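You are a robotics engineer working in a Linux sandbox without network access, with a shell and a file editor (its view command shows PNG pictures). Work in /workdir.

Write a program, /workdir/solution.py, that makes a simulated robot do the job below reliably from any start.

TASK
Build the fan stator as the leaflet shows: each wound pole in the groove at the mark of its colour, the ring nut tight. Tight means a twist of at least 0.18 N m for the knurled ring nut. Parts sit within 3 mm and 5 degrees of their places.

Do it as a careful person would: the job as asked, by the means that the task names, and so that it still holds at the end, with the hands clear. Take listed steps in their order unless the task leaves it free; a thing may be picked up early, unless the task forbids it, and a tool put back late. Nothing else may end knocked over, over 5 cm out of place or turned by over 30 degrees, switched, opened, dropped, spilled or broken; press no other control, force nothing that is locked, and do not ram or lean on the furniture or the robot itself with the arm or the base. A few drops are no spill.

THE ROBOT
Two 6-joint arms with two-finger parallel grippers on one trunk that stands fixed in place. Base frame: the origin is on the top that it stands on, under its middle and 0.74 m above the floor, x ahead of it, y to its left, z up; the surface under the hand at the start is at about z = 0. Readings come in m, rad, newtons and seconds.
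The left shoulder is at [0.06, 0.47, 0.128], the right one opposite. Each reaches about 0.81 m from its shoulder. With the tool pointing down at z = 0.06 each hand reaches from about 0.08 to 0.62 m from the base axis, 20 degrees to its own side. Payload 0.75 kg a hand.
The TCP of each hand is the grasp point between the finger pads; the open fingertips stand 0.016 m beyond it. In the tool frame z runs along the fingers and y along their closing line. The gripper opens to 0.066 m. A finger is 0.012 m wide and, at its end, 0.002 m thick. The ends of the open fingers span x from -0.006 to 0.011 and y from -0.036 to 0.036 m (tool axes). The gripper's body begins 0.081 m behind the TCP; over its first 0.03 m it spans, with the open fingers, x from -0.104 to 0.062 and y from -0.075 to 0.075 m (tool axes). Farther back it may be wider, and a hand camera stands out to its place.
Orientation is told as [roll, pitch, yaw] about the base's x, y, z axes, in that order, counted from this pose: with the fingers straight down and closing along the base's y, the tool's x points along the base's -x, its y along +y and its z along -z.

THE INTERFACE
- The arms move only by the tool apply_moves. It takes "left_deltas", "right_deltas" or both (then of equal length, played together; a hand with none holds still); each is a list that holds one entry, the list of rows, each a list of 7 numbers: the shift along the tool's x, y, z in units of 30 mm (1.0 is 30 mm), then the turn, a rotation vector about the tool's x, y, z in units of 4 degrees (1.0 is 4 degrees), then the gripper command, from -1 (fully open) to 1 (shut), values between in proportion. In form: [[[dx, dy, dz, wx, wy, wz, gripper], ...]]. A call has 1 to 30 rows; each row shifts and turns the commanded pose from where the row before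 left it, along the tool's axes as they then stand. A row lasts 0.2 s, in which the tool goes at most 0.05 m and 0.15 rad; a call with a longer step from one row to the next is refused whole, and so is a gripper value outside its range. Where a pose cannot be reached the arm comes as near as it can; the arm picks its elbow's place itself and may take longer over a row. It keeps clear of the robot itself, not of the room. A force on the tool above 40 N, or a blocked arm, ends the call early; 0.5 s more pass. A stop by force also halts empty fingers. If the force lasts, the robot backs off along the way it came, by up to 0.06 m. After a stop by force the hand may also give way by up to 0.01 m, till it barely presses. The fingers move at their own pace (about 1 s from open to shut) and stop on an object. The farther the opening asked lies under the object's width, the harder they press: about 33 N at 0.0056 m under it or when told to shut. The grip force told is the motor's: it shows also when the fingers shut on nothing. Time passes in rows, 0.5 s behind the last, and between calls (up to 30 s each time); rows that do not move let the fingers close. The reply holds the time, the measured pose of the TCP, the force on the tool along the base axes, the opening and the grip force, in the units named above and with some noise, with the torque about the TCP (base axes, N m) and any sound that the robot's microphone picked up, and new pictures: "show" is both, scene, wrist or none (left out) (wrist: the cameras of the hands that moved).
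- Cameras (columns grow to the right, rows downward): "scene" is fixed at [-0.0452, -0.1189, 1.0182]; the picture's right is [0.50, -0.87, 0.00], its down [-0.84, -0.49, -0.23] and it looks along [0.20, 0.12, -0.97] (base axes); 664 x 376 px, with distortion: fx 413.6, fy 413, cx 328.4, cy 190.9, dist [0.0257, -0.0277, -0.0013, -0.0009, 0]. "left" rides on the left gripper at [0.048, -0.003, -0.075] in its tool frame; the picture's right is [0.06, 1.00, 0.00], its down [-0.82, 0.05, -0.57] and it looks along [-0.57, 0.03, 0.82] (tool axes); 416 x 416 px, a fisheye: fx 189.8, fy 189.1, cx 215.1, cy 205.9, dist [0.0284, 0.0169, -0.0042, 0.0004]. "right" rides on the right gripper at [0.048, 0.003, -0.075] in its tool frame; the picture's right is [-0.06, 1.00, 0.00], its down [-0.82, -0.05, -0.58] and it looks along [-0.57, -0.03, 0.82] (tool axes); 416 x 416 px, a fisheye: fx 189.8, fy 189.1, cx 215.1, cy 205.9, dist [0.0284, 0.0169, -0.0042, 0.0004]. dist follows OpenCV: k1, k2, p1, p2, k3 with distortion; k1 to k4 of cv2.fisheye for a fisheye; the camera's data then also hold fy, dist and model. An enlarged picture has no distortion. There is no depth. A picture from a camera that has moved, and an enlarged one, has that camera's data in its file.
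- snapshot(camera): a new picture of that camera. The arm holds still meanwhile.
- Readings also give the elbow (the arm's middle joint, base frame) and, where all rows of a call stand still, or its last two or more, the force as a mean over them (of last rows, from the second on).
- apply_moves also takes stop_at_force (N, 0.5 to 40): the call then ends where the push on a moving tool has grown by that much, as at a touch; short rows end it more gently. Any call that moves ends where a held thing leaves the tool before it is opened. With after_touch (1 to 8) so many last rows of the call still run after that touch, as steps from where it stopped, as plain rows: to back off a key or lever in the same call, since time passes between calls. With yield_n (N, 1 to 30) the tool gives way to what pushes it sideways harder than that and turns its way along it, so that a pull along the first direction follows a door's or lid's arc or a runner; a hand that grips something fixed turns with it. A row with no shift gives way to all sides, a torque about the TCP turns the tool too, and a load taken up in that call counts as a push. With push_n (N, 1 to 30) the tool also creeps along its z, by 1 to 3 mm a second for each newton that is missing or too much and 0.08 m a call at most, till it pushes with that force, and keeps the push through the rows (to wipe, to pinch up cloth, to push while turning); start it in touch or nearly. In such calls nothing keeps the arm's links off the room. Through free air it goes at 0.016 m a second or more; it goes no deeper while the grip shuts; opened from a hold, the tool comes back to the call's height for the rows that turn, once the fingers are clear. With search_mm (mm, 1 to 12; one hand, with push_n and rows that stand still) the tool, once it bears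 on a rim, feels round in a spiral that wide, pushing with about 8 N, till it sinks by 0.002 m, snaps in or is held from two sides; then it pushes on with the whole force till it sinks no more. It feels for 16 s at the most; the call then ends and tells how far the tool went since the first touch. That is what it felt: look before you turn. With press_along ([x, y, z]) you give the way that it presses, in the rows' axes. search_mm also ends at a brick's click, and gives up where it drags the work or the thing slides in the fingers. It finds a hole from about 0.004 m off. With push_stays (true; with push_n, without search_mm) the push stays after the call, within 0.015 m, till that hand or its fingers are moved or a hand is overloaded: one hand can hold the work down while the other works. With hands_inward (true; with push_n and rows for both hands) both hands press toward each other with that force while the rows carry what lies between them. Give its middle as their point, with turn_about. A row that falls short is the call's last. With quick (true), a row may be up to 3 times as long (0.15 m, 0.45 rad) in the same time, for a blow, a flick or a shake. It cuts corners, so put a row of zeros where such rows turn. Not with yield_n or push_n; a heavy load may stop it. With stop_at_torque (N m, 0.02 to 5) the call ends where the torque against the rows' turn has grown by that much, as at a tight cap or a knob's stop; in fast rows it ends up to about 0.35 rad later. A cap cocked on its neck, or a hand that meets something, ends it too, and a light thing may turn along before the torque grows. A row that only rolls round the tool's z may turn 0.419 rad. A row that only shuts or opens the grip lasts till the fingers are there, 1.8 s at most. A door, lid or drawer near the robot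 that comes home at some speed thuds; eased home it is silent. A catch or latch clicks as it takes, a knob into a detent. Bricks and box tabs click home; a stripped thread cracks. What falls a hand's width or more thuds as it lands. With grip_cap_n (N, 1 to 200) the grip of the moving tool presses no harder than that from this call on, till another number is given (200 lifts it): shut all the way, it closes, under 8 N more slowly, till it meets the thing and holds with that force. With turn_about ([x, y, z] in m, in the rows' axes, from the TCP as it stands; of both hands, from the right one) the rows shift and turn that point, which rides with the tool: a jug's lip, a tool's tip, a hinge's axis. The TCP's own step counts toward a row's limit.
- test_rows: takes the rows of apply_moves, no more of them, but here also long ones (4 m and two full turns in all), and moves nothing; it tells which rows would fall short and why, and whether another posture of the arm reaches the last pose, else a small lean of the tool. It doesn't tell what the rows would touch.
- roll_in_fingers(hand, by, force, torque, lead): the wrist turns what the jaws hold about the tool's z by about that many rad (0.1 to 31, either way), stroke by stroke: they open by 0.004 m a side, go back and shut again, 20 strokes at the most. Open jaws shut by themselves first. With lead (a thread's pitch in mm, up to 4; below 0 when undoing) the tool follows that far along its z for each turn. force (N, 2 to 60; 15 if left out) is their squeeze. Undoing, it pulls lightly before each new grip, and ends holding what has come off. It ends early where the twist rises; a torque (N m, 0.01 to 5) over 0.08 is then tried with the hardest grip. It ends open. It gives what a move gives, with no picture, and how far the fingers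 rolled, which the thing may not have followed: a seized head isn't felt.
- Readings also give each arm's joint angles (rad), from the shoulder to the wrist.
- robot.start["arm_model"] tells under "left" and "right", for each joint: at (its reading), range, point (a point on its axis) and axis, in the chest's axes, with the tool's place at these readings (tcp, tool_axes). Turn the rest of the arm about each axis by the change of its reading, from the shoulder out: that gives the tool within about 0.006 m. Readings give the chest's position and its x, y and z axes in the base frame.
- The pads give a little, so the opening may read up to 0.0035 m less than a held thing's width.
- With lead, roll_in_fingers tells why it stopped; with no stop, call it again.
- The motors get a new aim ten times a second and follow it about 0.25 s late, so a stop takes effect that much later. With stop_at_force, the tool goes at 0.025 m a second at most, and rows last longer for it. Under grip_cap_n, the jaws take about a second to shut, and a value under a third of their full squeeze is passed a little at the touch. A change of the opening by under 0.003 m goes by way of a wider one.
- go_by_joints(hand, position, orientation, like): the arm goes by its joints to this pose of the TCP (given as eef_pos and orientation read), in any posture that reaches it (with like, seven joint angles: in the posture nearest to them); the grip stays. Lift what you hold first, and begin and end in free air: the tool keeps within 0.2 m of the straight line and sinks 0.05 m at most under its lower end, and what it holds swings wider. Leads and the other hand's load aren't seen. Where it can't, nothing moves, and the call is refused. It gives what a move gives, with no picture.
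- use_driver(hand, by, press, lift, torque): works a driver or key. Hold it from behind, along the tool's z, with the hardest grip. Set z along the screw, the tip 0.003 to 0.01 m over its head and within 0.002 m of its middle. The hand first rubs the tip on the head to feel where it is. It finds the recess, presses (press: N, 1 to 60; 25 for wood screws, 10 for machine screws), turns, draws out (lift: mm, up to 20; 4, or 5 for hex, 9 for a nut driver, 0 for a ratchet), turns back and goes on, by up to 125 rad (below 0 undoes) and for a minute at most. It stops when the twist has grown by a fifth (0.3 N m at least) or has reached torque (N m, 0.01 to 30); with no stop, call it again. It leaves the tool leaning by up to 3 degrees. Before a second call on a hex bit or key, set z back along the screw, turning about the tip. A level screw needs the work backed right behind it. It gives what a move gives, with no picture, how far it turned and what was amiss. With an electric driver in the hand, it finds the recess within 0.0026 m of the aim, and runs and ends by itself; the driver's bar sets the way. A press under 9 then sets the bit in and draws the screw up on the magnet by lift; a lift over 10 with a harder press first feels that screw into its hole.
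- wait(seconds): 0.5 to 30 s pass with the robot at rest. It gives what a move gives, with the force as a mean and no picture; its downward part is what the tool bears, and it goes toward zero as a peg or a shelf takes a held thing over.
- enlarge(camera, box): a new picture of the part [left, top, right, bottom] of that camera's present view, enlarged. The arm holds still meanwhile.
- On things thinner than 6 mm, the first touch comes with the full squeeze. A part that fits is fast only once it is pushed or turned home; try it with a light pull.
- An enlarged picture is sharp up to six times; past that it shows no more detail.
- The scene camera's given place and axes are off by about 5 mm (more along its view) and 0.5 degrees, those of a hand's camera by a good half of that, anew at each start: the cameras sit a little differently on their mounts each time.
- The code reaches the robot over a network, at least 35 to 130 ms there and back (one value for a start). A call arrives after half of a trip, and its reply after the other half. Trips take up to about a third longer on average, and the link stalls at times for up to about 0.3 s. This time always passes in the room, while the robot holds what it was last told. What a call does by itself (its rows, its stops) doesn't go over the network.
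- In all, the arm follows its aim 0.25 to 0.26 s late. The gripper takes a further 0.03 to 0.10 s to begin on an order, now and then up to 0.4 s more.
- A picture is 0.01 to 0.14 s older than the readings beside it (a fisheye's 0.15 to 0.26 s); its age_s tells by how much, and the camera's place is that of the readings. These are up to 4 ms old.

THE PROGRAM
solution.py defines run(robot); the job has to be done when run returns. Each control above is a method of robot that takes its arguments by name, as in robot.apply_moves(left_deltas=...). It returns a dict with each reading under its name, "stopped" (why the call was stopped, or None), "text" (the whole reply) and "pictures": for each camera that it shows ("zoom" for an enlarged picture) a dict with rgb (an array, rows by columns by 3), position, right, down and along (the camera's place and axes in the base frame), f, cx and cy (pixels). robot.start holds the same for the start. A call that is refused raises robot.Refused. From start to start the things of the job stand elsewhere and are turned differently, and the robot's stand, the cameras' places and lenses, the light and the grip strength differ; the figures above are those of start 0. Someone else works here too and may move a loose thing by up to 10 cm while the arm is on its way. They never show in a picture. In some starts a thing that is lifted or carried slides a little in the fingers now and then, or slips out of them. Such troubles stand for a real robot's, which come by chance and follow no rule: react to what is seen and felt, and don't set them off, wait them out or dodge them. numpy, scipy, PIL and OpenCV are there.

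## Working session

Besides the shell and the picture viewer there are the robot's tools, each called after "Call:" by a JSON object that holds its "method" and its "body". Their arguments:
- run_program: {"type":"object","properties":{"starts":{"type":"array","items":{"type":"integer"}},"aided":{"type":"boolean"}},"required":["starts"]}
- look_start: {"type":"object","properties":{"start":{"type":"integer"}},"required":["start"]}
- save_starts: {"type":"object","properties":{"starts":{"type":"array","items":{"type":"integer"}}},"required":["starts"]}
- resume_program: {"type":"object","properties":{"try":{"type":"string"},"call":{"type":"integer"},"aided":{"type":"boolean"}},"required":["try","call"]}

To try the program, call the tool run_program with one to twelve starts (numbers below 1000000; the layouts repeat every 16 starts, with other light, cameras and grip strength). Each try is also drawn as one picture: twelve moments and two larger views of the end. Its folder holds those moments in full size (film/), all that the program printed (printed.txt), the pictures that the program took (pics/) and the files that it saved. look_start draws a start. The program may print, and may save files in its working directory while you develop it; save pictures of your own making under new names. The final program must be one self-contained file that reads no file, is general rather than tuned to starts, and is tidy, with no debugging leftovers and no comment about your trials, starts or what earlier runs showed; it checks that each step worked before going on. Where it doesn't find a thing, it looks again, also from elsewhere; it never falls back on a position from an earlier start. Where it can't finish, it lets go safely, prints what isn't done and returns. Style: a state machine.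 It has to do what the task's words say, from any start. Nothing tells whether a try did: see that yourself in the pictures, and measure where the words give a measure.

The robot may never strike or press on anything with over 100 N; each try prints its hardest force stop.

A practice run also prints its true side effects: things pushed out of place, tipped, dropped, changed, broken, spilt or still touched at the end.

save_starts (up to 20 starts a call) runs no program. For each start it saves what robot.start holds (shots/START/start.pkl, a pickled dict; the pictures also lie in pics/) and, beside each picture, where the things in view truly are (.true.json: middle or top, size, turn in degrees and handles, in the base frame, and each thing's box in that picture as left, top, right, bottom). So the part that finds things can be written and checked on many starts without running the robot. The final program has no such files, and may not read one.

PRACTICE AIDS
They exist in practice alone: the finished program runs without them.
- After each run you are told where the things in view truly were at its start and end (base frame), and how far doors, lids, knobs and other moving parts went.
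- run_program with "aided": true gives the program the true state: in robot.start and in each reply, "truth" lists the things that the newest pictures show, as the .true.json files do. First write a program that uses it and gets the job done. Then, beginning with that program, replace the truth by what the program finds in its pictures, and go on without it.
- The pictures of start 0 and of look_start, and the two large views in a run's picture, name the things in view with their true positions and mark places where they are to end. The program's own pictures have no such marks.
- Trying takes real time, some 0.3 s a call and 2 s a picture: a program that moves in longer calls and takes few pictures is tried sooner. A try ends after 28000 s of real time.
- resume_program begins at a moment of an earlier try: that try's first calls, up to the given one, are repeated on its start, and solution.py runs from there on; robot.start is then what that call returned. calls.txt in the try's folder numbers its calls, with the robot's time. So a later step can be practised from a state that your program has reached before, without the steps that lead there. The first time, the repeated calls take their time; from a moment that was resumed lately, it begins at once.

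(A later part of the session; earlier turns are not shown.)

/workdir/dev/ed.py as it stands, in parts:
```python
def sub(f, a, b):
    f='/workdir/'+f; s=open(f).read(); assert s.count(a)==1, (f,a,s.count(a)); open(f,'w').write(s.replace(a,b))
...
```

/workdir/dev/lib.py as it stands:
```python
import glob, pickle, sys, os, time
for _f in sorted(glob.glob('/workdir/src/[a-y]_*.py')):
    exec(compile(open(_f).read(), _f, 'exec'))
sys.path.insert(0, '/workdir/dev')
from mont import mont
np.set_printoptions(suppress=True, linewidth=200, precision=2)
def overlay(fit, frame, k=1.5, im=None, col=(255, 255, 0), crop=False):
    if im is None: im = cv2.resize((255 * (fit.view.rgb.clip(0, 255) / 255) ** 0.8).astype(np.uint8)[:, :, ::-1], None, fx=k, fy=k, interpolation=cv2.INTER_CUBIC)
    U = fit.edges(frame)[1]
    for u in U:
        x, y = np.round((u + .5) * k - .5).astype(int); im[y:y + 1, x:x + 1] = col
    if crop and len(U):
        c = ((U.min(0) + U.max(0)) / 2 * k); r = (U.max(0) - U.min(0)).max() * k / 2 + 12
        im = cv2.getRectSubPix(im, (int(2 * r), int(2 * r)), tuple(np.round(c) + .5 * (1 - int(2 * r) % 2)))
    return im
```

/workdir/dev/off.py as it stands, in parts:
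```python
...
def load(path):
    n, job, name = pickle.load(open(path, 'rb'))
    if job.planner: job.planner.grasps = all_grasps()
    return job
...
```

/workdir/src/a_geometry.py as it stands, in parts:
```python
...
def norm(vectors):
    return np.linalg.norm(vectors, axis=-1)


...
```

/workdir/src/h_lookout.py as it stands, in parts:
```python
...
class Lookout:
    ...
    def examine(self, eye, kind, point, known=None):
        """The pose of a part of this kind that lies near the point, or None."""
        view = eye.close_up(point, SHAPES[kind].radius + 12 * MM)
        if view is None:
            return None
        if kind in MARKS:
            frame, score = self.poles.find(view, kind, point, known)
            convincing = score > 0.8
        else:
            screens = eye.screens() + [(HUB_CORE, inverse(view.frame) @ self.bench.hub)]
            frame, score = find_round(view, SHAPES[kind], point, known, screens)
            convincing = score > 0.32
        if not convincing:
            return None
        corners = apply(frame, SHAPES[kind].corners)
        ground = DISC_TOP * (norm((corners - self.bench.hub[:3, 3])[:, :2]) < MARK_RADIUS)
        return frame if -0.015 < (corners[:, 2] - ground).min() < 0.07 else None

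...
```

```bash
cd /workdir && sed -n 301,560p src/m_*.py
```

```text
    def measure(self):
        """Measures hub and held part from one place; returns whether both are as the move needs them."""
        _, arm, part, _, _, seat = self.move
        self.hub_lost = not self.lookout.track_hub(arm) and not self.lookout.spot_hub(arm)
        height = self.misfit(part, seat)[1]
        guided = self.bench.hub @ seat @ shift(height * Z) if height < FIRST_TOUCH[part.shape] - 5 * MM else None
        return not self.hub_lost and self.sight_load(guided=guided)

    def carry(self):
        arm, part = self.move.arm, self.move.part
        height = LET_GO[part.shape] + LIFT
        if part.shape is NUT:
            ahead = arm.solve(self.aim(height))[5] * arm.signs[5] - STROKE_START
            self.move = self.move._replace(seat=self.move.seat @ pose(turn(Z * np.nan_to_num(ahead))))
        return self.align if self.travel(arm, arm.solve(self.aim(height))) and self.measure() else self.put_aside

    def align(self):
        """Brings the part over its seat, till the pictures show it there."""
        arm, part = self.move.arm, self.move.part
        self.fittings += 1
        height = FIRST_TOUCH[part.shape] + 12 * MM
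        if self.fittings > 4 or not arm.allows(arm.solve(np.array([self.aim(height), self.aim(0)])), -0.06).all():
            return self.put_aside
        if norm((self.aim(height) - arm.tool)[:2, 3]) > 6 * MM:
            arm.rise_to(self.aim(LET_GO[part.shape] + LIFT)[2, 3])
            arm.glide(self.aim(LET_GO[part.shape] + LIFT))
        arm.glide(self.aim(height), 0.008)
        for _ in range(4):
            if not self.measure():
                return self.put_aside
            beside, _, angle = self.misfit(part, self.move.seat)
            if beside < 1.2 * MM and angle < 2 * DEG:
                break
            arm.land(self.aim(height), 0.8 * MM)
        return self.lower

    def lower(self):
        """Lets the part down till it bears, feels for the opening if need be, and measures how deep it went."""
        arm, part = self.move.arm, self.move.part
        touch, deep = FIRST_TOUCH[part.shape], LET_GO[part.shape] + 2.5 * MM
        arm.glide(self.aim(touch + 2.5 * MM), 0.004)
        arm.press(3.5, rows=14 if part.shape is POLE else 6)
        for pushes_left in range(3, -1, -1):
            if not self.measure():
                return self.put_aside
            beside, height, angle = self.misfit(part, self.move.seat)
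            if part.shape is NUT and height < 6 * MM:
                return self.lift_off
            if height < deep and beside < 1.8 * MM and angle < (3 if part.shape is NUT else 7) * DEG:
                return self.start_nut if part.shape is NUT else self.release
            if part.shape is NUT or beside > 3.5 * MM or angle > 7 * DEG or not pushes_left:
                break
            if height > touch - 3.5 * MM:
                if pushes_left < 3:
                    break
                arm.press(4, rows=3, search_mm=3)
            elif part.shape is RING:
                arm.glide(shift((LET_GO[RING] - height) * Z) @ arm.tool, 0.004, free=False)
            else:
                arm.press(8 - pushes_left, rows=12)
        arm.rise_to(arm.tool[2, 3] + touch + 12 * MM - height)
        return self.align

    def release(self):
        self.withdraw(self.move.arm, min(self.move.grasp.width + 10 * MM, WIDEST))
        return self.check_seat

    def check_seat(self):
        """Looks, from several sides if need be, whether the part that was let go is on its seat."""
        _, arm, part, _, _, seat = self.move
        height = self.seat_height(arm, part, seat)
        if height is not None and (height < 3.5 * MM or part.shape is NUT):
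            part.seat = seat @ shift(height * Z * (part.shape is NUT))
            part.frame = self.bench.hub @ part.seat
            self.tries *= part.shape is NUT
        else:
            part.seat = None
            self.lookout.check_on(arm, part)
        return self.choose

    def seat_height(self, arm, part, seat):
        for whim in range(3):
            if whim and not self.overlook(arm, apply(self.bench.hub @ seat, part.shape.centre), 0.16, whim):
                continue
            if self.lookout.track_hub(arm) or self.lookout.spot_hub(arm):
                height = self.lookout.height_over(arm, part, seat)
                if height is not None:
                    return height
        return None

    # ------------------------------------------------------------ screwing the nut down

    @property
    def nut(self):
        return next(part for part in self.bench.parts if part.kind == BRASS)

    def lift_off(self):
        """Takes back a nut that has slid down over the thread without catching: it is upside down."""
        arm, nut = self.move.arm, self.nut
        print("The ring nut is upside down.")
        arm.grip(0, grip_cap_n=200)
        nut.frame = nut.frame @ turned_over(NUT)
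        arm.take(nut, inverse(arm.tool) @ nut.frame)
        return self.put_aside

    def start_nut(self):
        """Turns the nut onto the thread before it is let go for the first time."""
        arm, nut = self.move.arm, self.move.part
        arm.grip(0, grip_cap_n=12)
        arm.roll(STROKE_START + STROKE - arm.joints[5] * arm.signs[5], 0.3, push_n=3)
        arm.let_go(40 * MM)
        nut.seat = inverse(self.bench.hub) @ nut.frame
        return self.screw

    def visit_nut(self):
        """Comes back to a nut that is on the shaft but not yet tight."""
        arm = self.move.arm
        self.tries += 1
        if self.tries > MOST_TRIES:
            return self.give_up("the ring nut could not be screwed down")
        self.take_turn(arm)
        arm.opening_asked = 40 * MM
        if not self.travel(arm, arm.solve(shift(HOVER * Z) @ self.over_nut())):
            raise Halted("there is no way to the nut")
        if self.lookout.track_hub(arm):
            self.lookout.height_over(arm, self.nut, self.move.seat)
        arm.glide(self.over_nut(), 0.008, free=False)
        return self.screw

    def over_nut(self):
        """The tool's frame at the start of a stroke: the last joint's axis is the nut's, the fingertips clear the ring."""
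        arm, foot = self.move.arm, self.nut.frame[:3, 3]
        height = max(foot[2] + 2.5 * MM, apply(self.bench.hub, NUT_SEAT * Z)[2] + 3.5 * MM) - foot[2]
        upright = pose(self.bench.hub[:3, :3], foot) @ tool_down(0, height * Z)
        offset = shift(arm.tips * (1, 1, 0))
        ahead = arm.solve(upright @ offset)[5] * arm.signs[5] - STROKE_START
        return upright @ pose(turn(-Z * ahead)) @ offset

    def screw(self):
        """One stroke: back with open fingers, a look at the nut, and forward under a light grip."""
        arm, nut = self.move.arm, self.nut
        self.strokes += 1
        arm.let_go(40 * MM)
        arm.roll(STROKE_START - arm.joints[5] * arm.signs[5], 0.41)
        height = self.lookout.height_over(arm, nut, self.move.seat) if self.lookout.track_hub(arm) else None
        if height is None:
            return self.release
        if self.strokes > 5 + (FIRST_TOUCH[NUT] - height) / (0.8 * MM):
            print("The ring nut does not go down.")
            nut.seat = None
            self.withdraw(arm, 40 * MM)
            return self.choose
        nut.seat = inverse(self.bench.hub) @ nut.frame
        arm.close_in(self.over_nut())
        arm.grip(0, grip_cap_n=10)
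        if abs(arm.opening - 27 * MM) > 3 * MM:
            return self.release
        if height < 8.5 * MM - self.strokes * 2 * MM:
            return self.lift_off
        if height > 10 * MM:
            arm.roll(STROKE, 0.3, push_n=3)
            return self.screw
        if height > 3 * MM:
            return self.tighten if arm.roll(STROKE, 0.19, stop_at_torque=0.12) else self.screw
        return self.tighten if arm.roll(STROKE - 1, 0.1, stop_at_torque=0.12) else self.screw

    def tighten(self):
        """Grips hard and turns in small steps till the wrist feels the twist."""
        arm = self.move.arm
        arm.grip(0, grip_cap_n=200)
        twist = 0.0
        for _ in range(30):
            if arm.joints[5] * arm.signs[5] > STROKE_START + STROKE + 0.2 or arm.opening < 24 * MM:
                break
            arm.roll(0.02 if twist > 0.1 else 0.05, 0.05)
            twist = arm.torque[2] - 0.06
            if twist > TIGHT:
                self.tight = True
                arm.synchronise()
                self.withdraw(arm, 42 * MM)
                self.nut.seat = shift(NUT_SEAT * Z)
                return self.inspect
        arm.synchronise()
        return self.screw

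    # ------------------------------------------------------------ ends

    def inspect(self):
        """Looks the finished stator over and clears the hands away."""
        arm = self.move.arm
        faults = self.bench.parts[:]
        for whim in range(3):
            if faults and self.overlook(arm, apply(self.bench.hub, HUB_TOP * Z), 0.17, whim) and self.lookout.track_hub(arm):
                faults = [part for part in faults if not self.sits(arm, part)]
        self.park(arm)
        for part in faults:
            print(f"Not done: a {part.name} does not show on its seat.")
        if not faults:
            print("The stator is built and the ring nut is tight.")
        return None

    def sits(self, arm, part):
        if part.shape is POLE:
            height = self.misfit(part, part.seat)[1] if self.lookout.track(arm, part) else None
        else:
            height = self.lookout.height_over(arm, part, part.seat)
        part.frame = self.bench.hub @ part.seat
        return height is not None and height < 4 * MM

    def recover(self):
        """Notes what was being tried, and gets the hands back into free air after a stop."""
        if self.move:
            _, arm, part, grasp, stand, _ = self.move
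            self.planner.failed.append((arm, (stand if arm.load and stand is not None else part.frame) @ grasp.frame))
        for arm in self.busy:
            if arm.load:
                return self.put_aside
            if arm in self.arms and arm.tool[2, 3] < 0.1:
                if arm.opening_asked < arm.opening:
                    arm.let_go(min(arm.opening + 10 * MM, WIDEST))
                arm.rise_to(0.1)
        return self.resume

    def give_up(self, reason):
        """Lets go of what is held, clears the hands away and tells what is left to do."""
        for arm in self.arms:
            with contextlib.suppress(Halted, self.robot.Refused):
                if arm.load:
                    points = apply(arm.load.hold, arm.load.shape.corners)
                    for _ in range(4):
                        room = self.bench.clearance(arm, arm.joints[None], arm.opening, arm.load, points)[0]
                        arm.glide(shift(-max(room, 0) * Z) @ arm.tool, 0.008, free=False)
                    arm.press(3, rows=14)
                if arm.tool[2, 3] < 0.1 or arm.load:
                    arm.let_go(min(arm.opening + 12 * MM, WIDEST))
                    arm.rise_to(arm.tool[2, 3] + 0.06)
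                self.park(arm)
        left = collections.Counter(NAMES[kind] for kind in LEAFLET_STEPS)
        left.subtract(part.name for part in self.bench.parts if part.seat is not None)
        print(f"Not done, because {reason}. Still to fit:", ", ".join(left.elements()) or "nothing", "- the nut is not tight.")
        return None


def run(robot):
    job = Job(robot)
    state = job.find_hub
    while state:
        state = job.step(state)
```

```bash
cd /workdir && cat dev/ed.py && python - <<'E'
import sys; sys.path.insert(0,'dev')
from ed import *
sub('src/h_lookout.py', '''            convincing = score > 0.32
''', '''            convincing = score > (0.32 if kind == COPPER or known is not None or abs(frame[2, 2]) > 0.7 else 0.42)
''')
E
cat dev/harness.py; cat solution.py
```

```text
def sub(f, a, b):
    f='/workdir/'+f; s=open(f).read(); assert s.count(a)==1, (f,a,s.count(a)); open(f,'w').write(s.replace(a,b))
def cut(f, a, b, new):
    """replace from the start of a up to (not including) b"""
    f='/workdir/'+f; s=open(f).read(); assert s.count(a)==1, (f,a,s.count(a)); i=s.index(a); j=s.index(b,i+1) if b else len(s); open(f,'w').write(s[:i]+new+s[j:])
"""dev only: logs calls, pickles checkpoints"""
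import pickle, time, cv2, numpy as np
class Logged:
    def __init__(s, robot, base=0):
        s.r = robot; s.start = robot.start; s.Refused = robot.Refused; s.log = []; s.f = open('log.txt', 'w'); s.base = base; s.t = robot.start.get('t', 0); s.truth = {}; s.t0 = time.time(); s.note(robot.start)
    def note(s, r):
        if r.get('truth'): s.last_truth = r['truth']
        for t in r.get('truth') or []: s.truth[(t['name'], tuple(t['centre']))] = t
    def p(s, *a): print('[%d t%.0f]' % (s.n, s.t), *a, file=s.f, flush=True)
    @property
    def n(s): return s.base + len(s.log)
    def __getattr__(s, name):
        if name.startswith('_') or name in ('r', 'last_truth'): raise AttributeError(name)
        def call(**k):
            t = time.time(); r = getattr(s.r, name)(**k); s.t = r.get('t', s.t); s.note(r)
            s.log.append((name, k, r, time.time() - t)); return r
        return call
    def save(s): pickle.dump((s.start, s.log), open('log.pkl', 'wb'))
def save_view(view, name): cv2.imwrite(name + '.png', (255 * (view.rgb.clip(0, 255) / 255) ** 0.8).astype(np.uint8)[:, :, ::-1])
import sys; sys.path.insert(0, '/workdir/dev')
import drive
drive.DATA = True
def run(robot): drive.run(robot)
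```

Call:
{"method": "run_program", "body": {"starts": [0,3,4,7,9,6], "aided": true}}

```text
start 0: the program ran to its end; ended at 966 s after 646 calls; force stops 0; side effects: none; picture: runs/032_start0/film.png
truly, at the start (base frame, m): red wound pole middle [0.272, 0.266, 0.031], turned 179.0 degrees; yellow wound pole middle [0.098, 0.335, 0.012], turned 88.0 degrees; blue wound pole middle [0.146, -0.185, 0.031], turned -11.0 degrees; red wound pole middle [0.175, 0.122, 0.023], turned -91.0 degrees; yellow wound pole middle [0.228, -0.345, 0.023], turned -160.0 degrees; blue wound pole middle [0.27, 0.354, 0.031], turned 3.0 degrees; red wound pole middle [0.112, -0.08, 0.019], turned -129.0 degrees; yellow wound pole middle [0.283, 0.128, 0.015], turned 3.0 degrees; blue wound pole middle [0.22, 0.239, 0.031], turned 9.0 degrees; connection ring middle [0.282, -0.102, 0.013], turned -109.0 degrees; knurled ring nut middle [0.287, -0.289, 0.013], turned -158.0 degrees; stator leaflet middle [0.48, 0.044, 0.133], turned -88.0 degrees; stator hub stand middle [0.22, 0.04, 0.034], turned -90.0 degrees; ring board middle [0.232, -0.181, 0.004], turned -92.0 degrees; pole board middle [0.228, 0.264, 0.004], turned -87.0 degrees
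truly, at the end (base frame, m): red wound pole middle [0.181, 0.04, 0.041], turned -180.0 degrees; yellow wound pole middle [0.214, 0.079, 0.041], turned 98.0 degrees; blue wound pole middle [0.19, 0.065, 0.041], turned 140.0 degrees; red wound pole middle [0.241, 0.006, 0.041], turned -57.0 degrees; yellow wound pole middle [0.189, 0.014, 0.041], turned -140.0 degrees; blue wound pole middle [0.257, 0.054, 0.041], turned 20.0 degrees; red wound pole middle [0.24, 0.074, 0.041], turned 60.0 degrees; yellow wound pole middle [0.257, 0.026, 0.041], turned -20.0 degrees; blue wound pole middle [0.213, 0.001, 0.041], turned -99.0 degrees; connection ring middle [0.22, 0.04, 0.048], turned 161.0 degrees; knurled ring nut middle [0.22, 0.04, 0.059], turned 103.0 degrees; pole board middle [0.228, 0.264, 0.004], turned -87.0 degrees; flux tin middle [0.54, -0.54, 0.018], turned -78.0 degrees; grease tin middle [0.61, -0.46, 0.03], turned -78.0 degrees; ring board middle [0.232, -0.181, 0.004], turned -92.0 degrees; stator leaflet middle [0.48, 0.044, 0.133], turned -88.0 degrees
The stator is built and the ring nut is tight.

start 3: the program ran to its end; ended at 1095 s after 759 calls; force stops 0; side effects: none; picture: runs/032_start3/film.png
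truly, at the start (base frame, m): red wound pole middle [0.286, 0.217, 0.031], turned 76.0 degrees; yellow wound pole middle [0.157, 0.277, 0.012], turned -74.0 degrees; blue wound pole middle [0.058, -0.14, 0.023], turned -64.0 degrees; red wound pole middle [0.135, 0.093, 0.023], turned 158.0 degrees; yellow wound pole middle [0.037, -0.315, 0.023], turned 52.0 degrees; blue wound pole middle [0.274, 0.32, 0.031], turned 131.0 degrees; red wound pole middle [0.233, -0.216, 0.031], turned -118.0 degrees; yellow wound pole middle [0.3, 0.124, 0.031], turned 45.0 degrees; blue wound pole middle [0.146, 0.173, 0.023], turned -58.0 degrees; connection ring middle [0.32, -0.223, 0.013], turned 140.0 degrees; knurled ring nut middle [0.208, -0.393, 0.007], turned -149.0 degrees; varnish tin middle [0.64, 0.52, 0.06], turned -78.0 degrees; pole board middle [0.281, 0.224, 0.004], turned -97.0 degrees; ring board middle [0.27, -0.225, 0.004], turned -90.0 degrees
truly, at the end (base frame, m): red wound pole middle [0.231, -0.01, 0.041], turned -180.0 degrees; yellow wound pole middle [0.264, 0.029, 0.041], turned 98.0 degrees; blue wound pole middle [0.239, 0.016, 0.041], turned 140.0 degrees; red wound pole middle [0.291, 0.025, 0.041], turned 58.0 degrees; yellow wound pole middle [0.307, -0.024, 0.041], turned -22.0 degrees; blue wound pole middle [0.263, -0.049, 0.041], turned -100.0 degrees; red wound pole middle [0.29, -0.045, 0.041], turned -62.0 degrees; yellow wound pole middle [0.239, -0.036, 0.041], turned -140.0 degrees; blue wound pole middle [0.307, 0.004, 0.041], turned 20.0 degrees; connection ring middle [0.27, -0.009, 0.048], turned 102.0 degrees; knurled ring nut middle [0.27, -0.01, 0.059], turned 108.0 degrees; ring board middle [0.27, -0.225, 0.004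], turned -90.0 degrees; pole board middle [0.281, 0.224, 0.004], turned -97.0 degrees; varnish tin middle [0.64, 0.52, 0.06], turned -78.0 degrees; flux tin middle [0.59, -0.59, 0.018], turned -78.0 degrees; grease tin middle [0.66, -0.51, 0.03], turned -78.0 degrees
An arm was held up: stopped in row 1 (left hand): the held thing left the tool; the commanded pose is now the measured one
The blue pole has slipped out of the fingers.
An arm was held up: stopped in row 9 (right hand): the held thing left the tool; the commanded pose is now the measured one
The connection ring has slipped out of the fingers.
The stator is built and the ring nut is tight.

start 4: the program ran to its end; ended at 943 s after 645 calls; force stops 0; side effects: none; picture: runs/032_start4/film.png
truly, at the start (base frame, m): red wound pole middle [0.326, 0.213, 0.031], turned 179.0 degrees; yellow wound pole middle [0.107, 0.282, 0.023], turned 120.0 degrees; blue wound pole middle [0.257, -0.236, 0.031], turned -64.0 degrees; red wound pole middle [0.272, 0.073, 0.018], turned 20.0 degrees; yellow wound pole middle [0.036, -0.177, 0.023], turned -98.0 degrees; blue wound pole middle [0.322, 0.279, 0.031], turned -175.0 degrees; red wound pole middle [0.171, -0.133, 0.012], turned -136.0 degrees; yellow wound pole middle [0.33, 0.148, 0.031], turned -174.0 degrees; blue wound pole middle [0.096, 0.065, 0.023], turned -71.0 degrees; connection ring middle [0.319, -0.165, 0.013], turned -123.0 degrees; knurled ring nut middle [0.299, -0.31, 0.015], turned -29.0 degrees; stator hub stand middle [0.27, -0.01, 0.034], turned -90.0 degrees; stator leaflet middle [0.524, 0.01, 0.133], turned -92.0 degrees; pole board middle [0.282, 0.211, 0.004], turned -87.0 degrees; ring board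 middle [0.28, -0.235, 0.004], turned -95.0 degrees; flux tin middle [0.59, -0.59, 0.018], turned -78.0 degrees
truly, at the end (base frame, m): red wound pole middle [0.23, -0.011, 0.041], turned -176.0 degrees; yellow wound pole middle [0.308, -0.024, 0.041], turned -21.0 degrees; blue wound pole middle [0.308, 0.004, 0.041], turned 20.0 degrees; red wound pole middle [0.29, 0.024, 0.041], turned 59.0 degrees; yellow wound pole middle [0.264, 0.029, 0.041], turned 96.0 degrees; blue wound pole middle [0.239, 0.016, 0.041], turned 140.0 degrees; red wound pole middle [0.29, -0.045, 0.041], turned -60.0 degrees; yellow wound pole middle [0.24, -0.035, 0.041], turned -140.0 degrees; blue wound pole middle [0.263, -0.049, 0.041], turned -100.0 degrees; connection ring middle [0.27, -0.011, 0.048], turned -95.0 degrees; knurled ring nut middle [0.27, -0.01, 0.059], turned -150.0 degrees; ring board middle [0.28, -0.235, 0.004], turned -95.0 degrees; pole board middle [0.282, 0.211, 0.004], turned -87.0 degrees; varnish tin middle [0.64, 0.52, 0.06], turned -78.0 degrees; flux tin middle [0.59, -0.59, 0.018], turned -78.0 degrees; grease tin middle [0.66, -0.51, 0.03], turned -78.0 degrees
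The stator is built and the ring nut is tight.

start 7: the program ran to its end; ended at 555 s after 343 calls; force stops 0; side effects: none; picture: runs/032_start7/film.png
truly, at the start (base frame, m): red wound pole middle [0.314, 0.228, 0.031], turned 170.0 degrees; yellow wound pole middle [0.161, 0.328, 0.012], turned -121.0 degrees; blue wound pole middle [0.214, -0.23, 0.031], turned 108.0 degrees; red wound pole middle [0.21, 0.21, 0.031], turned -70.0 degrees; yellow wound pole middle [0.229, -0.398, 0.019], turned 167.0 degrees; blue wound pole middle [0.273, 0.35, 0.026], turned -114.0 degrees; red wound pole middle [0.058, -0.092, 0.023], turned -122.0 degrees; yellow wound pole middle [0.272, 0.166, 0.031], turned 141.0 degrees; blue wound pole middle [0.098, 0.213, 0.023], turned -35.0 degrees; connection ring middle [0.321, -0.186, 0.013], turned 40.0 degrees; knurled ring nut middle [0.311, -0.269, 0.015], turned -87.0 degrees; stator hub stand middle [0.27, -0.01, 0.034], turned -90.0 degrees; stator leaflet middle [0.491, -0.005, 0.133], turned -90.0 degrees; pole board middle [0.269, 0.233, 0.004], turned -96.0 degrees; ring board middle [0.276, -0.255, 0.004], turned -87.0 degrees
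truly, at the end (base frame, m): red wound pole middle [0.289, 0.025, 0.041], turned 62.0 degrees; yellow wound pole middle [0.161, 0.328, 0.012], turned -121.0 degrees; blue wound pole middle [0.214, -0.23, 0.031], turned 108.0 degrees; red wound pole middle [0.23, -0.01, 0.041], turned 180.0 degrees; yellow wound pole middle [0.307, -0.023, 0.041], turned -20.0 degrees; blue wound pole middle [0.273, 0.35, 0.026], turned -114.0 degrees; red wound pole middle [0.29, -0.044, 0.041], turned -60.0 degrees; yellow wound pole middle [0.24, -0.035, 0.041], turned -141.0 degrees; blue wound pole middle [0.098, 0.213, 0.023], turned -35.0 degrees; connection ring middle [0.321, -0.186, 0.013], turned 40.0 degrees; knurled ring nut middle [0.311, -0.269, 0.015], turned -87.0 degrees; ring board middle [0.276, -0.255, 0.004], turned -87.0 degrees; pole board middle [0.269, 0.233, 0.004], turned -96.0 degrees; flux tin middle [0.59, -0.59, 0.018], turned -78.0 degrees; varnish tin middle [0.64, 0.52, 0.06], turned -78.0 degrees; grease tin middle [0.66, -0.51, 0.03], turned -78.0 degrees
Not done, because a yellow pole could not be brought to the hub. Still to fit: yellow pole, blue pole, blue pole, blue pole, connection ring, ring nut - the nut is not tight.

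start 9: the program ran to its end; ended at 938 s after 638 calls; force stops 0; side effects: none; picture: runs/032_start9/film.png
truly, at the start (base frame, m): red wound pole middle [0.283, 0.34, 0.031], turned -109.0 degrees; yellow wound pole middle [0.25, 0.477, 0.023], turned 169.0 degrees; blue wound pole middle [0.105, -0.121, 0.012], turned -61.0 degrees; red wound pole middle [0.172, 0.236, 0.031], turned 175.0 degrees; yellow wound pole middle [0.025, -0.12, 0.023], turned 122.0 degrees; blue wound pole middle [0.375, 0.353, 0.023], turned 147.0 degrees; red wound pole middle [0.202, -0.027, 0.031], turned -69.0 degrees; yellow wound pole middle [0.223, 0.175, 0.025], turned -100.0 degrees; blue wound pole middle [0.171, 0.303, 0.031], turned -179.0 degrees; connection ring middle [0.294, -0.097, 0.013], turned -52.0 degrees; knurled ring nut middle [0.274, -0.205, 0.015], turned 23.0 degrees; pole board middle [0.211, 0.303, 0.004], turned -90.0 degrees; ring board middle [0.234, -0.122, 0.004], turned -92.0 degrees; stator leaflet middle [0.48, 0.088, 0.133], turned -86.0 degrees; stator hub stand middle [0.22, 0.09, 0.034], turned -90.0 degrees; varnish tin middle [0.59, 0.62, 0.06], turned -78.0 degrees
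truly, at the end (base frame, m): red wound pole middle [0.179, 0.092, 0.041], turned -176.0 degrees; yellow wound pole middle [0.212, 0.132, 0.041], turned 100.0 degrees; blue wound pole middle [0.212, 0.054, 0.041], turned -99.0 degrees; red wound pole middle [0.239, 0.128, 0.041], turned 59.0 degrees; yellow wound pole middle [0.189, 0.068, 0.041], turned -140.0 degrees; blue wound pole middle [0.257, 0.107, 0.041], turned 19.0 degrees; red wound pole middle [0.239, 0.059, 0.041], turned -60.0 degrees; yellow wound pole middle [0.256, 0.08, 0.041], turned -20.0 degrees; blue wound pole middle [0.189, 0.118, 0.041], turned 140.0 degrees; connection ring middle [0.22, 0.093, 0.048], turned 5.0 degrees; knurled ring nut middle [0.219, 0.093, 0.059], turned -69.0 degrees; pole board middle [0.211, 0.303, 0.004], turned -90.0 degrees; flux tin middle [0.54, -0.49, 0.018], turned -78.0 degrees; grease tin middle [0.61, -0.41, 0.03], turned -78.0 degrees; varnish tin middle [0.59, 0.62, 0.06], turned -78.0 degrees; ring board middle [0.234, -0.122, 0.004], turned -92.0 degrees
An arm was held up: stopped in row 8 (left hand): the held thing left the tool; the commanded pose is now the measured one
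The red pole has slipped out of the fingers.
An arm was held up: stopped in row 11 (left hand): the held thing left the tool; the commanded pose is now the measured one
The yellow pole has slipped out of the fingers.
The stator is built and the ring nut is tight.

start 6: the program ran to its end; ended at 818 s after 569 calls; force stops 0; side effects: none; picture: runs/032_start6/film.png
truly, at the start (base frame, m): red wound pole middle [0.348, 0.205, 0.031], turned 26.0 degrees; yellow wound pole middle [0.231, 0.294, 0.031], turned 125.0 degrees; blue wound pole middle [0.276, -0.26, 0.031], turned 74.0 degrees; red wound pole middle [0.161, 0.085, 0.023], turned -86.0 degrees; yellow wound pole middle [0.163, -0.271, 0.023], turned -85.0 degrees; blue wound pole middle [0.406, 0.267, 0.023], turned 24.0 degrees; red wound pole middle [0.215, -0.138, 0.031], turned 171.0 degrees; yellow wound pole middle [0.292, 0.109, 0.031], turned -51.0 degrees; blue wound pole middle [0.231, 0.205, 0.031], turned -179.0 degrees; connection ring middle [0.317, -0.149, 0.013], turned -144.0 degrees; knurled ring nut middle [0.355, -0.255, 0.015], turned 41.0 degrees; stator hub stand middle [0.27, -0.01, 0.034], turned -90.0 degrees; stator leaflet middle [0.5, -0.01, 0.133], turned -90.0 degrees; ring board middle [0.281, -0.222, 0.004], turned -75.0 degrees; pole board middle [0.27, 0.205, 0.004], turned -90.0 degrees
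truly, at the end (base frame, m): red wound pole middle [0.291, 0.023, 0.041], turned 55.0 degrees; yellow wound pole middle [0.307, -0.024, 0.041], turned -20.0 degrees; blue wound pole middle [0.263, -0.049, 0.041], turned -100.0 degrees; red wound pole middle [0.23, -0.01, 0.041], turned -179.0 degrees; yellow wound pole middle [0.263, 0.029, 0.041], turned 100.0 degrees; blue wound pole middle [0.239, 0.016, 0.041], turned 140.0 degrees; red wound pole middle [0.29, -0.044, 0.041], turned -60.0 degrees; yellow wound pole middle [0.239, -0.036, 0.041], turned -139.0 degrees; blue wound pole middle [0.307, 0.003, 0.041], turned 20.0 degrees; connection ring middle [0.271, -0.01, 0.048], turned -67.0 degrees; knurled ring nut middle [0.27, -0.01, 0.059], turned -165.0 degrees; ring board middle [0.281, -0.222, 0.004], turned -75.0 degrees; pole board middle [0.27, 0.205, 0.004], turned -90.0 degrees; flux tin middle [0.59, -0.59, 0.018], turned -78.0 degrees; varnish tin middle [0.64, 0.52, 0.06], turned -78.0 degrees; grease tin middle [0.66, -0.51, 0.03], turned -78.0 degrees
The stator is built and the ring nut is tight.
```

```bash
cd /workdir && grep -n "PLAN\|PRINT" runs/032_start7/log.txt | cut -c1-220 | tail -22; tail -32 runs/032_start7/log.txt | cut -c1-200
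```

```text
45:[77 t118]   PLAN ('0.0', 'left', 'red pole', [317 231 29], 'up', [0.0 -0.0 1.0], 'z', [0.0 0.0 -1.0], 'y', [0 1 0], [47 0 32], 'op 26', 'seat') cpu 0.4
114:[139 t235]   PLAN ('0.0', 'left', 'red pole', [211 214 27], 'up', [-0.0 0.0 1.0], 'z', [0.0 0.0 -1.0], 'y', [0 1 0], [47 0 32], 'op 26', 'seat') cpu 0.3
147:[170 t276]   PLAN ('0.0', 'right', 'red pole', [59 -97 18], 'up', [0.0 0.0 1.0], 'z', [0.0 0.0 -1.0], 'y', [0 1 0], [47 0 32], 'op 26', 'seat') cpu 0.1
176:[198 t321]   PLAN ('0.7', 'left', 'yellow pole', [274 169 28], 'up', [0.0 -0.0 1.0], 'z', [0.0 0.0 -1.0], 'y', [-0 -1 0], [47 0 32], 'op 26', 'seat') cpu 0.2
199:[228 t368]   PLAN ('0.2', 'left', 'yellow pole', [120 -35 23], 'up', [-0.0 0.0 1.0], 'z', [0.0 0.0 -1.0], 'y', [0 1 0], [47 0 32], 'op 26', 'seat') cpu 0.3
228:[254 t406]   PLAN ('1.6', 'right', 'yellow pole', [232 -395 25], 'up', [-1.0 -0.1 -0.0], 'z', [1.0 0.0 -0.0], 'y', [0 1 0], [34 0 15], 'op 32', ('stand', [247 -335 27], [-1.0 0.0 0.0])) cpu 5.3
245:[276 t441]   PLAN ('4.0', 'right', 'yellow pole', [246 -337 29], 'up', [-1.0 0.1 0.0], 'z', [0.9 0.0 -0.5], 'y', [0 1 0], [34 0 13], 'op 32', ('stand', [247 -335 31], [0.0 0.0 1.0])) cpu 0.9
259:[296 t468]   PLAN ('0.2', 'right', 'yellow pole', [246 -336 32], 'up', [0.0 0.0 1.0], 'z', [0.0 0.0 -1.0], 'y', [0 1 0], [47 0 32], 'op 26', 'seat') cpu 0.1
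292:[325 t505]   PLAN ('4.1', 'left', 'yellow pole', [167 332 13], 'up', [0.3 0.9 0.0], 'z', [-0.9 -0.5 0.0], 'y', [0 0 1], [44 -1 22], 'op 59', ('stand', [222 190 20], [0.3 1.0 0.0])) cpu 4.8
297:[329 t520]   PLAN None cpu 3.2
300:[332 t530]   PLAN None cpu 1.3
301:[332 t530]   PLAN None cpu 0.5
303:[332 t530]   PLAN None cpu 1.4
305:[335 t537]   PLAN None cpu 1.3
306:[335 t537]   PLAN None cpu 0.5
308:[335 t537]   PLAN None cpu 1.3
310:[338 t543]   PLAN None cpu 1.2
311:[338 t543]   PLAN None cpu 0.5
313:[338 t543]   PLAN None cpu 1.3
315:[341 t548]   PLAN None cpu 1.2
316:[341 t548]   PLAN None cpu 0.5
318:[343 t555] PRINT Not done, because a yellow pole could not be brought to the hub. Still to fit: yellow pole, blue pole, blue pole, blue pole, connection ring, ring nut - the nut is not tight.
[323 t505] STATE check_seat real 542
[324 t505]   track hub True 0.69 [272.1 -10.9 -0.3]
[325 t505]   height yellow pole 1.3 0.36 true-err [1 -1 1] tilt 0
[325 t505] STATE choose real 544
[325 t505]   PLAN ('4.1', 'left', 'yellow pole', [167 332 13], 'up', [0.3 0.9 0.0], 'z', [-0.9 -0.5 0.0], 'y', [0 0 1], [44 -1 22], 'op 59', ('stand', [222 190 20], [0.3 1.0 0.0])) cpu 4.8
[325 t505] STATE approach real 549
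[325 t505]   route right 2 cpu 0.1
[328 t520]   examine left yellow pole OK 1.27 [164 328 13] ('up', [0.30 0.95 -0.00], 'low', [1.7]) true-err [3 -0 1] tilt 90 cpu 0.6
[329 t520] STATE choose real 558
[329 t520]   PLAN None cpu 3.2
[329 t520]   route left 2 cpu 0.1
[331 t530]   examine left yellow pole OK 1.15 [167 328 12] ('up', [0.31 0.95 0.00], 'low', [-0.1]) true-err [6 -0 -0] tilt 90 cpu 1.0
[332 t530]   PLAN None cpu 1.3
[332 t530]   PLAN None cpu 0.5
[332 t530] STATE choose real 571
[332 t530]   PLAN None cpu 1.4
[334 t537]   examine left yellow pole OK 1.12 [167 329 13] ('up', [0.30 0.95 -0.00], 'low', [0.9]) true-err [6 1 1] tilt 90 cpu 0.8
[335 t537]   PLAN None cpu 1.3
[335 t537]   PLAN None cpu 0.5
[335 t537] STATE choose real 580
[335 t537]   PLAN None cpu 1.3
[337 t543]   examine left yellow pole OK 1.13 [167 328 13] ('up', [0.30 0.95 -0.00], 'low', [1.3]) true-err [6 0 1] tilt 90 cpu 0.8
[338 t543]   PLAN None cpu 1.2
[338 t543]   PLAN None cpu 0.5
[338 t543] STATE choose real 587
[338 t543]   PLAN None cpu 1.3
[340 t548]   examine left yellow pole OK 1.14 [167 328 13] ('up', [0.31 0.95 -0.00], 'low', [1.1]) true-err [6 -0 1] tilt 90 cpu 0.9
[341 t548]   PLAN None cpu 1.2
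[341 t548]   PLAN None cpu 0.5
[341 t548] STATE choose real 596
[343 t555] PRINT Not done, because a yellow pole could not be brought to the hub. Still to fit: yellow pole, blue pole, blue pole, blue pole, connection ring, ring nut - the nut is not tight.
[343 t555] END real 598
```

```bash
cd /workdir && cat dev/off.py dev/t_plan2.py dev/ld.py; grep -n "STATE\|MISFIT\|height\|play" runs/032_start6/log.txt | sed -n 8,60p | cut -c1-200
```

```text
from lib import *
import lib
def load(path):
    n, job, name = pickle.load(open(path, 'rb'))
    if job.planner: job.planner.grasps = all_grasps()
    return job
def why(bench, arm, q, opening=WIDEST, but=None, floor=0.):
    upper, fore, tcp = arm.links(q); tool = tcp @ shift(arm.tips); local, room = hand_points(opening); hand = apply(tool, local)
    elbow = arm.shoulder + upper @ UPPER_ARM
    pts = np.vstack([hand, arm.shoulder + ELBOW_POINTS @ upper.T, elbow + np.linspace(0.06, 0.26, 5)[:, None] * fore[:, 2]]); room = np.r_[room, np.full(len(ELBOW_POINTS), 8 * MM), np.full(5, .022)]
    names = {id(v): k for k, v in vars(lib).items() if isinstance(v, Shape)}
    out = [(names[id(s)], s.gap(apply(inverse(f), pts)) - room) for s, f in bench.obstacles(but)] + [('floor', bench.floor_gap(pts - floor * Z) - room)]
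    out += [('ownfore', rod_gap(np.where((local[:,2:]>-.17),hand,9), elbow, elbow + .22 * fore[:, 2], .022)), ('ownupper', rod_gap(hand, arm.shoulder, elbow, .045))]
    out = sorted((round(g.min() * 1e3, 1), n, tuple((local[g.argmin()] * 1e3).round().astype(int).tolist()) if g.argmin() < len(local) else 'arm') for n, g in out)[:2]
    return round(bench.clearance(arm, q[None], opening, but, floor=floor)[0] * 1e3, 1), [(float(a), b, c) for a, b, c in out]
from off import *
from drive import r1
import collections
def show(o): return o and ('%.1f' % o.cost, o.arm.name, o.part.name, r1(o.part.middle, 1e3, 0), 'up', r1(o.part.frame[2, :3], 1, 1), 'z', r1(o.grasp.frame[:3, 2], 1, 1), 'y', r1(o.grasp.frame[:3, 1], 1, 0), r1(o.grasp.frame[:3, 3], 1e3, 0), 'w %.0f op %.0f' % (o.grasp.width*1e3, o.grasp.opening * 1e3), 'seat' if o.stand is None else ('stand', r1(apply(o.stand, o.part.shape.centre), 1e3, 0), r1(o.stand[2, :3], 1, 1)))
if __name__=='__main__':
  for f in sys.argv[1:]:
    job=load('/workdir/runs/%s.pkl'%f); job.planner.failed=[]
    for p in job.bench.parts:
        if p.seat is None and (abs(p.frame[2,2])<.98):
            t=time.process_time(); m=job.planner.next_move([p]); c=None if m else job.planner.clearing_move([p]); print(f,p.name,r1(p.middle,1e3,0),show(m) or ('CLEAR',show(c)),'%.1f'%(time.process_time()-t))
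  print(collections.Counter(round(g.width*1e3) for g in job.planner.grasps[POLE]))
from lib import *
def unpack(d):
    v = View.__new__(View); vars(v).update(d); rgb = v.rgb = d['rgb'].astype(np.float32)
    pic = dict(rgb=rgb, f=d['focus'][0], fy=d['focus'][1], cx=d['middle'][0], cy=d['middle'][1], model=d['model'], dist=d['dist'])
    return View(pic, np.ones(3), d['frame'])
def get(f):
    d = pickle.load(open(f, 'rb')); d['view'] = unpack(d['view']); d['file'] = f; return d
def fit_of(d):
    v = d['view']; c = inverse(v.frame); sh = SHAPES[d['kind']]; mid = apply(v.frame @ d['tool'] @ d['before'], sh.centre)
    scr = [(fingers(d['opening'] + .5 * MM), d['tool'])] + [(SHAPES[k], c @ f) for k, f in d['others'] if norm(apply(f, SHAPES[k].centre) - mid) < .11] + ([(HUB_CORE, c @ d['hub'])] if sh is POLE else [])
    return Fit(v, sh, d['kind'], scr)
def plain(v, k=1): return cv2.resize((255 * (v.rgb.clip(0, 255) / 255) ** 0.8).astype(np.uint8)[:, :, ::-1], None, fx=k, fy=k, interpolation=cv2.INTER_CUBIC)
56:[83 t141]   play left {'grip_cap_n': 200} [] tool [360.1 209.9 39.0] op 0.0111 T 0.03
58:[85 t143] STATE carry real 205
61:[87 t146]   MISFIT 2.3 62.3 0.9 [1.0 2.3] [-0.4 0.6 -0.5]
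63:[88 t146] STATE align real 210
65:[90 t149]   MISFIT 0.9 30.4 0.1 [1.0 -0.7] [0.1 -0.0 -0.0]
67:[91 t149]   MISFIT 0.9 30.4 0.1 [1.0 -0.6] [0.1 -0.0 -0.0]
68:[91 t149] STATE lower real 214
69:[93 t154]   play left {'push_n': 3.5} [] tool [298.9 32.1 58.3] op 0.0111 T -0.03
71:[95 t155]   MISFIT 0.5 9.8 0.3 [-0.1 -0.1] [0.1 -0.3 -0.0]
73:[96 t155]   MISFIT 0.5 9.8 0.4 [-0.1 -0.0] [0.3 -0.2 -0.1]
74:[97 t159]   play left {'push_n': 5} [] tool [299.1 32.2 55.2] op 0.0111 T -0.12
76:[99 t159]   MISFIT 0.7 6.9 0.4 [-0.2 -0.3] [0.0 -0.1 -0.3]
78:[100 t159]   MISFIT 0.6 6.9 0.5 [-0.2 -0.2] [0.1 -0.1 -0.4]
79:[101 t163]   play left {'push_n': 6} [] tool [299.4 32.4 49.3] op 0.0111 T -0.08
81:[103 t164]   MISFIT 0.7 2.0 0.7 [-0.3 -0.3] [-0.2 0.1 -0.7]
83:[104 t164]   MISFIT 0.7 1.9 0.5 [-0.2 -0.3] [-0.1 0.1 -0.5]
84:[104 t164] STATE release real 232
85:[107 t170] STATE check_seat real 235
87:[109 t170]   height red pole 0.8 0.48 true-err [4 0 1] tilt 0
88:[109 t170] STATE choose real 237
90:[109 t170] STATE approach real 238
95:[114 t180] STATE grasp real 249
98:[118 t187]   play right {'grip_cap_n': 200} [] tool [210.3 -135.8 38.4] op 0.0111 T 0.01
100:[120 t189] STATE carry real 255
103:[123 t197]   MISFIT 0.7 64.1 1.3 [0.2 -0.7] [0.4 0.8 0.9]
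105:[124 t197] STATE align real 264
107:[126 t200]   MISFIT 0.3 29.4 0.4 [0.2 0.3] [-0.2 0.3 -0.1]
109:[127 t200]   MISFIT 0.3 29.5 0.4 [0.2 0.3] [-0.2 0.4 -0.1]
110:[127 t200] STATE lower real 267
111:[129 t205]   play right {'push_n': 3.5} [] tool [297.8 -50.8 53.4] op 0.0111 T 0.04
113:[131 t206]   MISFIT 0.7 -1.2 0.5 [0.2 0.6] [-0.2 -0.3 -0.3]
115:[132 t206]   MISFIT 0.5 -1.1 0.4 [0.1 0.4] [-0.3 -0.3 -0.1]
116:[132 t206] STATE release real 274
117:[135 t211] STATE check_seat real 276
119:[137 t211]   height red pole 0.8 0.34 true-err [4 1 2] tilt 0
120:[137 t211] STATE choose real 278
122:[137 t211] STATE approach real 278
125:[142 t221] STATE grasp real 286
128:[147 t229]   play left {'grip_cap_n': 200} [] tool [166.6 76.0 32.0] op 0.0111 T -0.05
130:[149 t231] STATE carry real 293
133:[151 t235]   MISFIT 2.4 63.8 0.8 [1.3 2.2] [0.8 0.2 0.2]
135:[152 t235] STATE align real 297
137:[154 t238]   MISFIT 0.6 31.9 0.3 [-0.1 -0.2] [-0.2 0.1 -0.2]
139:[155 t238]   MISFIT 0.6 31.9 0.3 [-0.1 -0.2] [-0.2 0.1 -0.2]
140:[155 t238] STATE lower real 301
141:[157 t243]   play left {'push_n': 3.5} [] tool [224.8 -7.6 53.4] op 0.0111 T -0.05
143:[159 t244]   MISFIT 0.4 4.0 0.5 [0.0 -0.1] [0.5 0.1 -0.0]
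145:[160 t244]   MISFIT 0.4 4.0 0.5 [0.0 -0.0] [0.5 0.1 -0.1]
146:[161 t248]   play left {'push_n': 5} [] tool [224.8 -8.9 49.8] op 0.0111 T 0.06
148:[163 t249]   MISFIT 0.6 1.1 0.9 [-0.0 0.5] [0.9 0.3 0.0]
150:[164 t249]   MISFIT 0.4 1.1 0.3 [0.1 -0.1] [0.1 0.2 0.3]
151:[164 t249] STATE release real 314
152:[167 t254] STATE check_seat real 316
```

```bash
cd /workdir/dev && cat > t_yaw.py <<'E'
import sys,glob,pickle,re,numpy as np
for r in sys.argv[1:]:
    fs=sorted(glob.glob('/workdir/runs/%s/[lh][do]*.pkl'%r),key=lambda f:int(re.findall(r'(\d+)\.pkl',f)[0]))
    last=None
    for f in fs:
        d=pickle.load(open(f,'rb')); T=d['truth']
        hub=[t for t in T if 'hub' in t['name']]
        c=d['hub'][:2,3]
        row=[]
        for t in T:
            if 'pole' in t['name'] and 'wound' in t['name'] and np.linalg.norm(np.array(t['centre'][:2])-c)<.05 and t['centre'][2]<.06:
                k=[x for x in t if 'turn' in x][0]
                row.append((round((t[k]-20)/40)%9, '%s%+.1f'%(t['name'][0],(t[k]-20+20)%40-20)))
        row=' '.join('%d%s'%x for x in sorted(row))
        if row!=last: print(f[-10:],d['state'],row)
        last=row
    print(T[0])
E
python t_yaw.py 032_start6 | head -50; python t_yaw.py 032_start4 | head -40
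```

```text
ld0085.pkl grasp 
ld0082.pkl grasp Traceback (most recent call last):
  File "/workdir/dev/t_yaw.py", line 12, in <module>
    k=[x for x in t if 'turn' in x][0]
      ~~~~~~~~~~~~~~~~~~~~~~~~~~~~~^^^
IndexError: list index out of range
Traceback (most recent call last):
  File "/workdir/dev/t_yaw.py", line 12, in <module>
    k=[x for x in t if 'turn' in x][0]
      ~~~~~~~~~~~~~~~~~~~~~~~~~~~~~^^^
IndexError: list index out of range
```

```bash
cd /workdir/dev && python -c "
import pickle
d=pickle.load(open('/workdir/runs/032_start6/ld0085.pkl','rb')); print(d['truth'][0])"
```

```text
{'name': 'red wound pole', 'centre': [0.347, 0.205, 0.089], 'size': [0.038, 0.034, 0.045], 'yaw': 26.0, 'tilt': 0, 'foot_top_z': [0.067, 0.112]}
```

```bash
cd /workdir/dev && sed -i "s/k=\[x for x in t if 'turn' in x\]\[0\]/k='yaw'/; s/    print(T\[0\])//; s/'%s%+.1f'%(t\['name'\]\[0\],/'%s%+.0f'%(t['name'][0],/" t_yaw.py && python t_yaw.py 032_start6 | head -40; python t_yaw.py 032_start4 | head -50
```

```text
ld0085.pkl grasp 
ld0096.pkl lower 1r+0
ld0104.pkl lower 1r-1
ld0132.pkl lower 1r-1 7r+0
ld0160.pkl lower 1r-1 4r+0 7r+0
ld0190.pkl lower 1r-1 4r+0 5y+0 7r+0
ld0194.pkl lower 1r-1 4r+0 5y+2 7r+0
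ld0198.pkl align 1r-1 4r+0 7r+0
ld0208.pkl lower 1r-1 4r+0 5y+0 7r+0
ld0239.pkl align 1r-6 4r+0 5y+0 7r+0
ld0247.pkl lower 1r-6 2y+0 4r+0 5y+0 7r+0
ld0278.pkl lower 1r-6 2y+0 4r+0 5y+0 7r+0 8y+0
ld0309.pkl lower 0b+0 1r-6 2y+0 4r+0 5y+0 7r+0 8y+0
ld0350.pkl lower 0b+0 1r-6 2y+0 3b+0 4r+0 5y+0 7r+0 8y+0
ld0388.pkl lower 0b+0 1r-5 2y+0 3b+0 4r+0 5y+0 6b+0 7r+0 8y+0
ho0525.pkl screw 0b+0 1r-5 2y+0 3b+0 4r+1 5y+0 6b+0 7r+0 8y+0
ho0563.pkl inspect 0b+0 1r-5 2y+0 3b+0 4r+1 5y+1 6b+0 7r+0 8y+0
ld0082.pkl grasp 
ld0103.pkl lower 4r+0
ho0108.pkl check_seat 4r-1
ld0161.pkl lower 4r-1 7r+0
ld0169.pkl lower 4r-1 7r+1
ho0174.pkl check_seat 4r-1 7r+0
ld0227.pkl lower 1r+0 4r-1 7r+0
ho0232.pkl check_seat 1r-1 4r-1 7r+0
ld0257.pkl lower 1r-1 4r-1 5y+0 7r+0
ld0292.pkl lower 1r-1 2y+0 4r-1 5y+0 7r+0
ld0353.pkl lower 1r-1 2y+0 4r-1 5y+0 7r+0 8y+0
ld0385.pkl lower 0b+0 1r-1 2y+0 4r-1 5y+0 7r+0 8y+0
ld0389.pkl lower 0b+1 1r-1 2y+0 4r-1 5y+0 7r+0 8y+0
ld0393.pkl lower 0b+2 1r-1 2y+0 4r-1 5y+0 7r+0 8y+0
ld0401.pkl align 1r-1 2y+0 4r-1 5y+0 7r+0 8y+0
ld0406.pkl align 1r-1 2y+0 4r-1 5y+0 7r+0 8y-1
ld0411.pkl lower 0b+0 1r-1 2y+0 4r-1 5y+0 7r+0 8y-1
ld0438.pkl align 0b+0 1r-1 2y-3 4r-1 5y+0 7r+0 8y-1
ld0447.pkl lower 0b+0 1r-1 2y-3 3b+0 4r+4 5y+0 7r+0 8y-1
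ld0451.pkl align 0b+0 1r-1 2y-3 4r+4 5y+0 7r+0 8y-1
ld0459.pkl align 0b+0 1r-1 2y-4 4r+4 5y+0 7r+0 8y-1
ld0464.pkl lower 0b+0 1r-1 2y-4 3b+0 4r+4 5y+0 7r+0 8y-1
ld0495.pkl lower 0b+0 1r-1 2y-4 3b+0 4r+4 5y+0 6b+0 7r+0 8y-1
```

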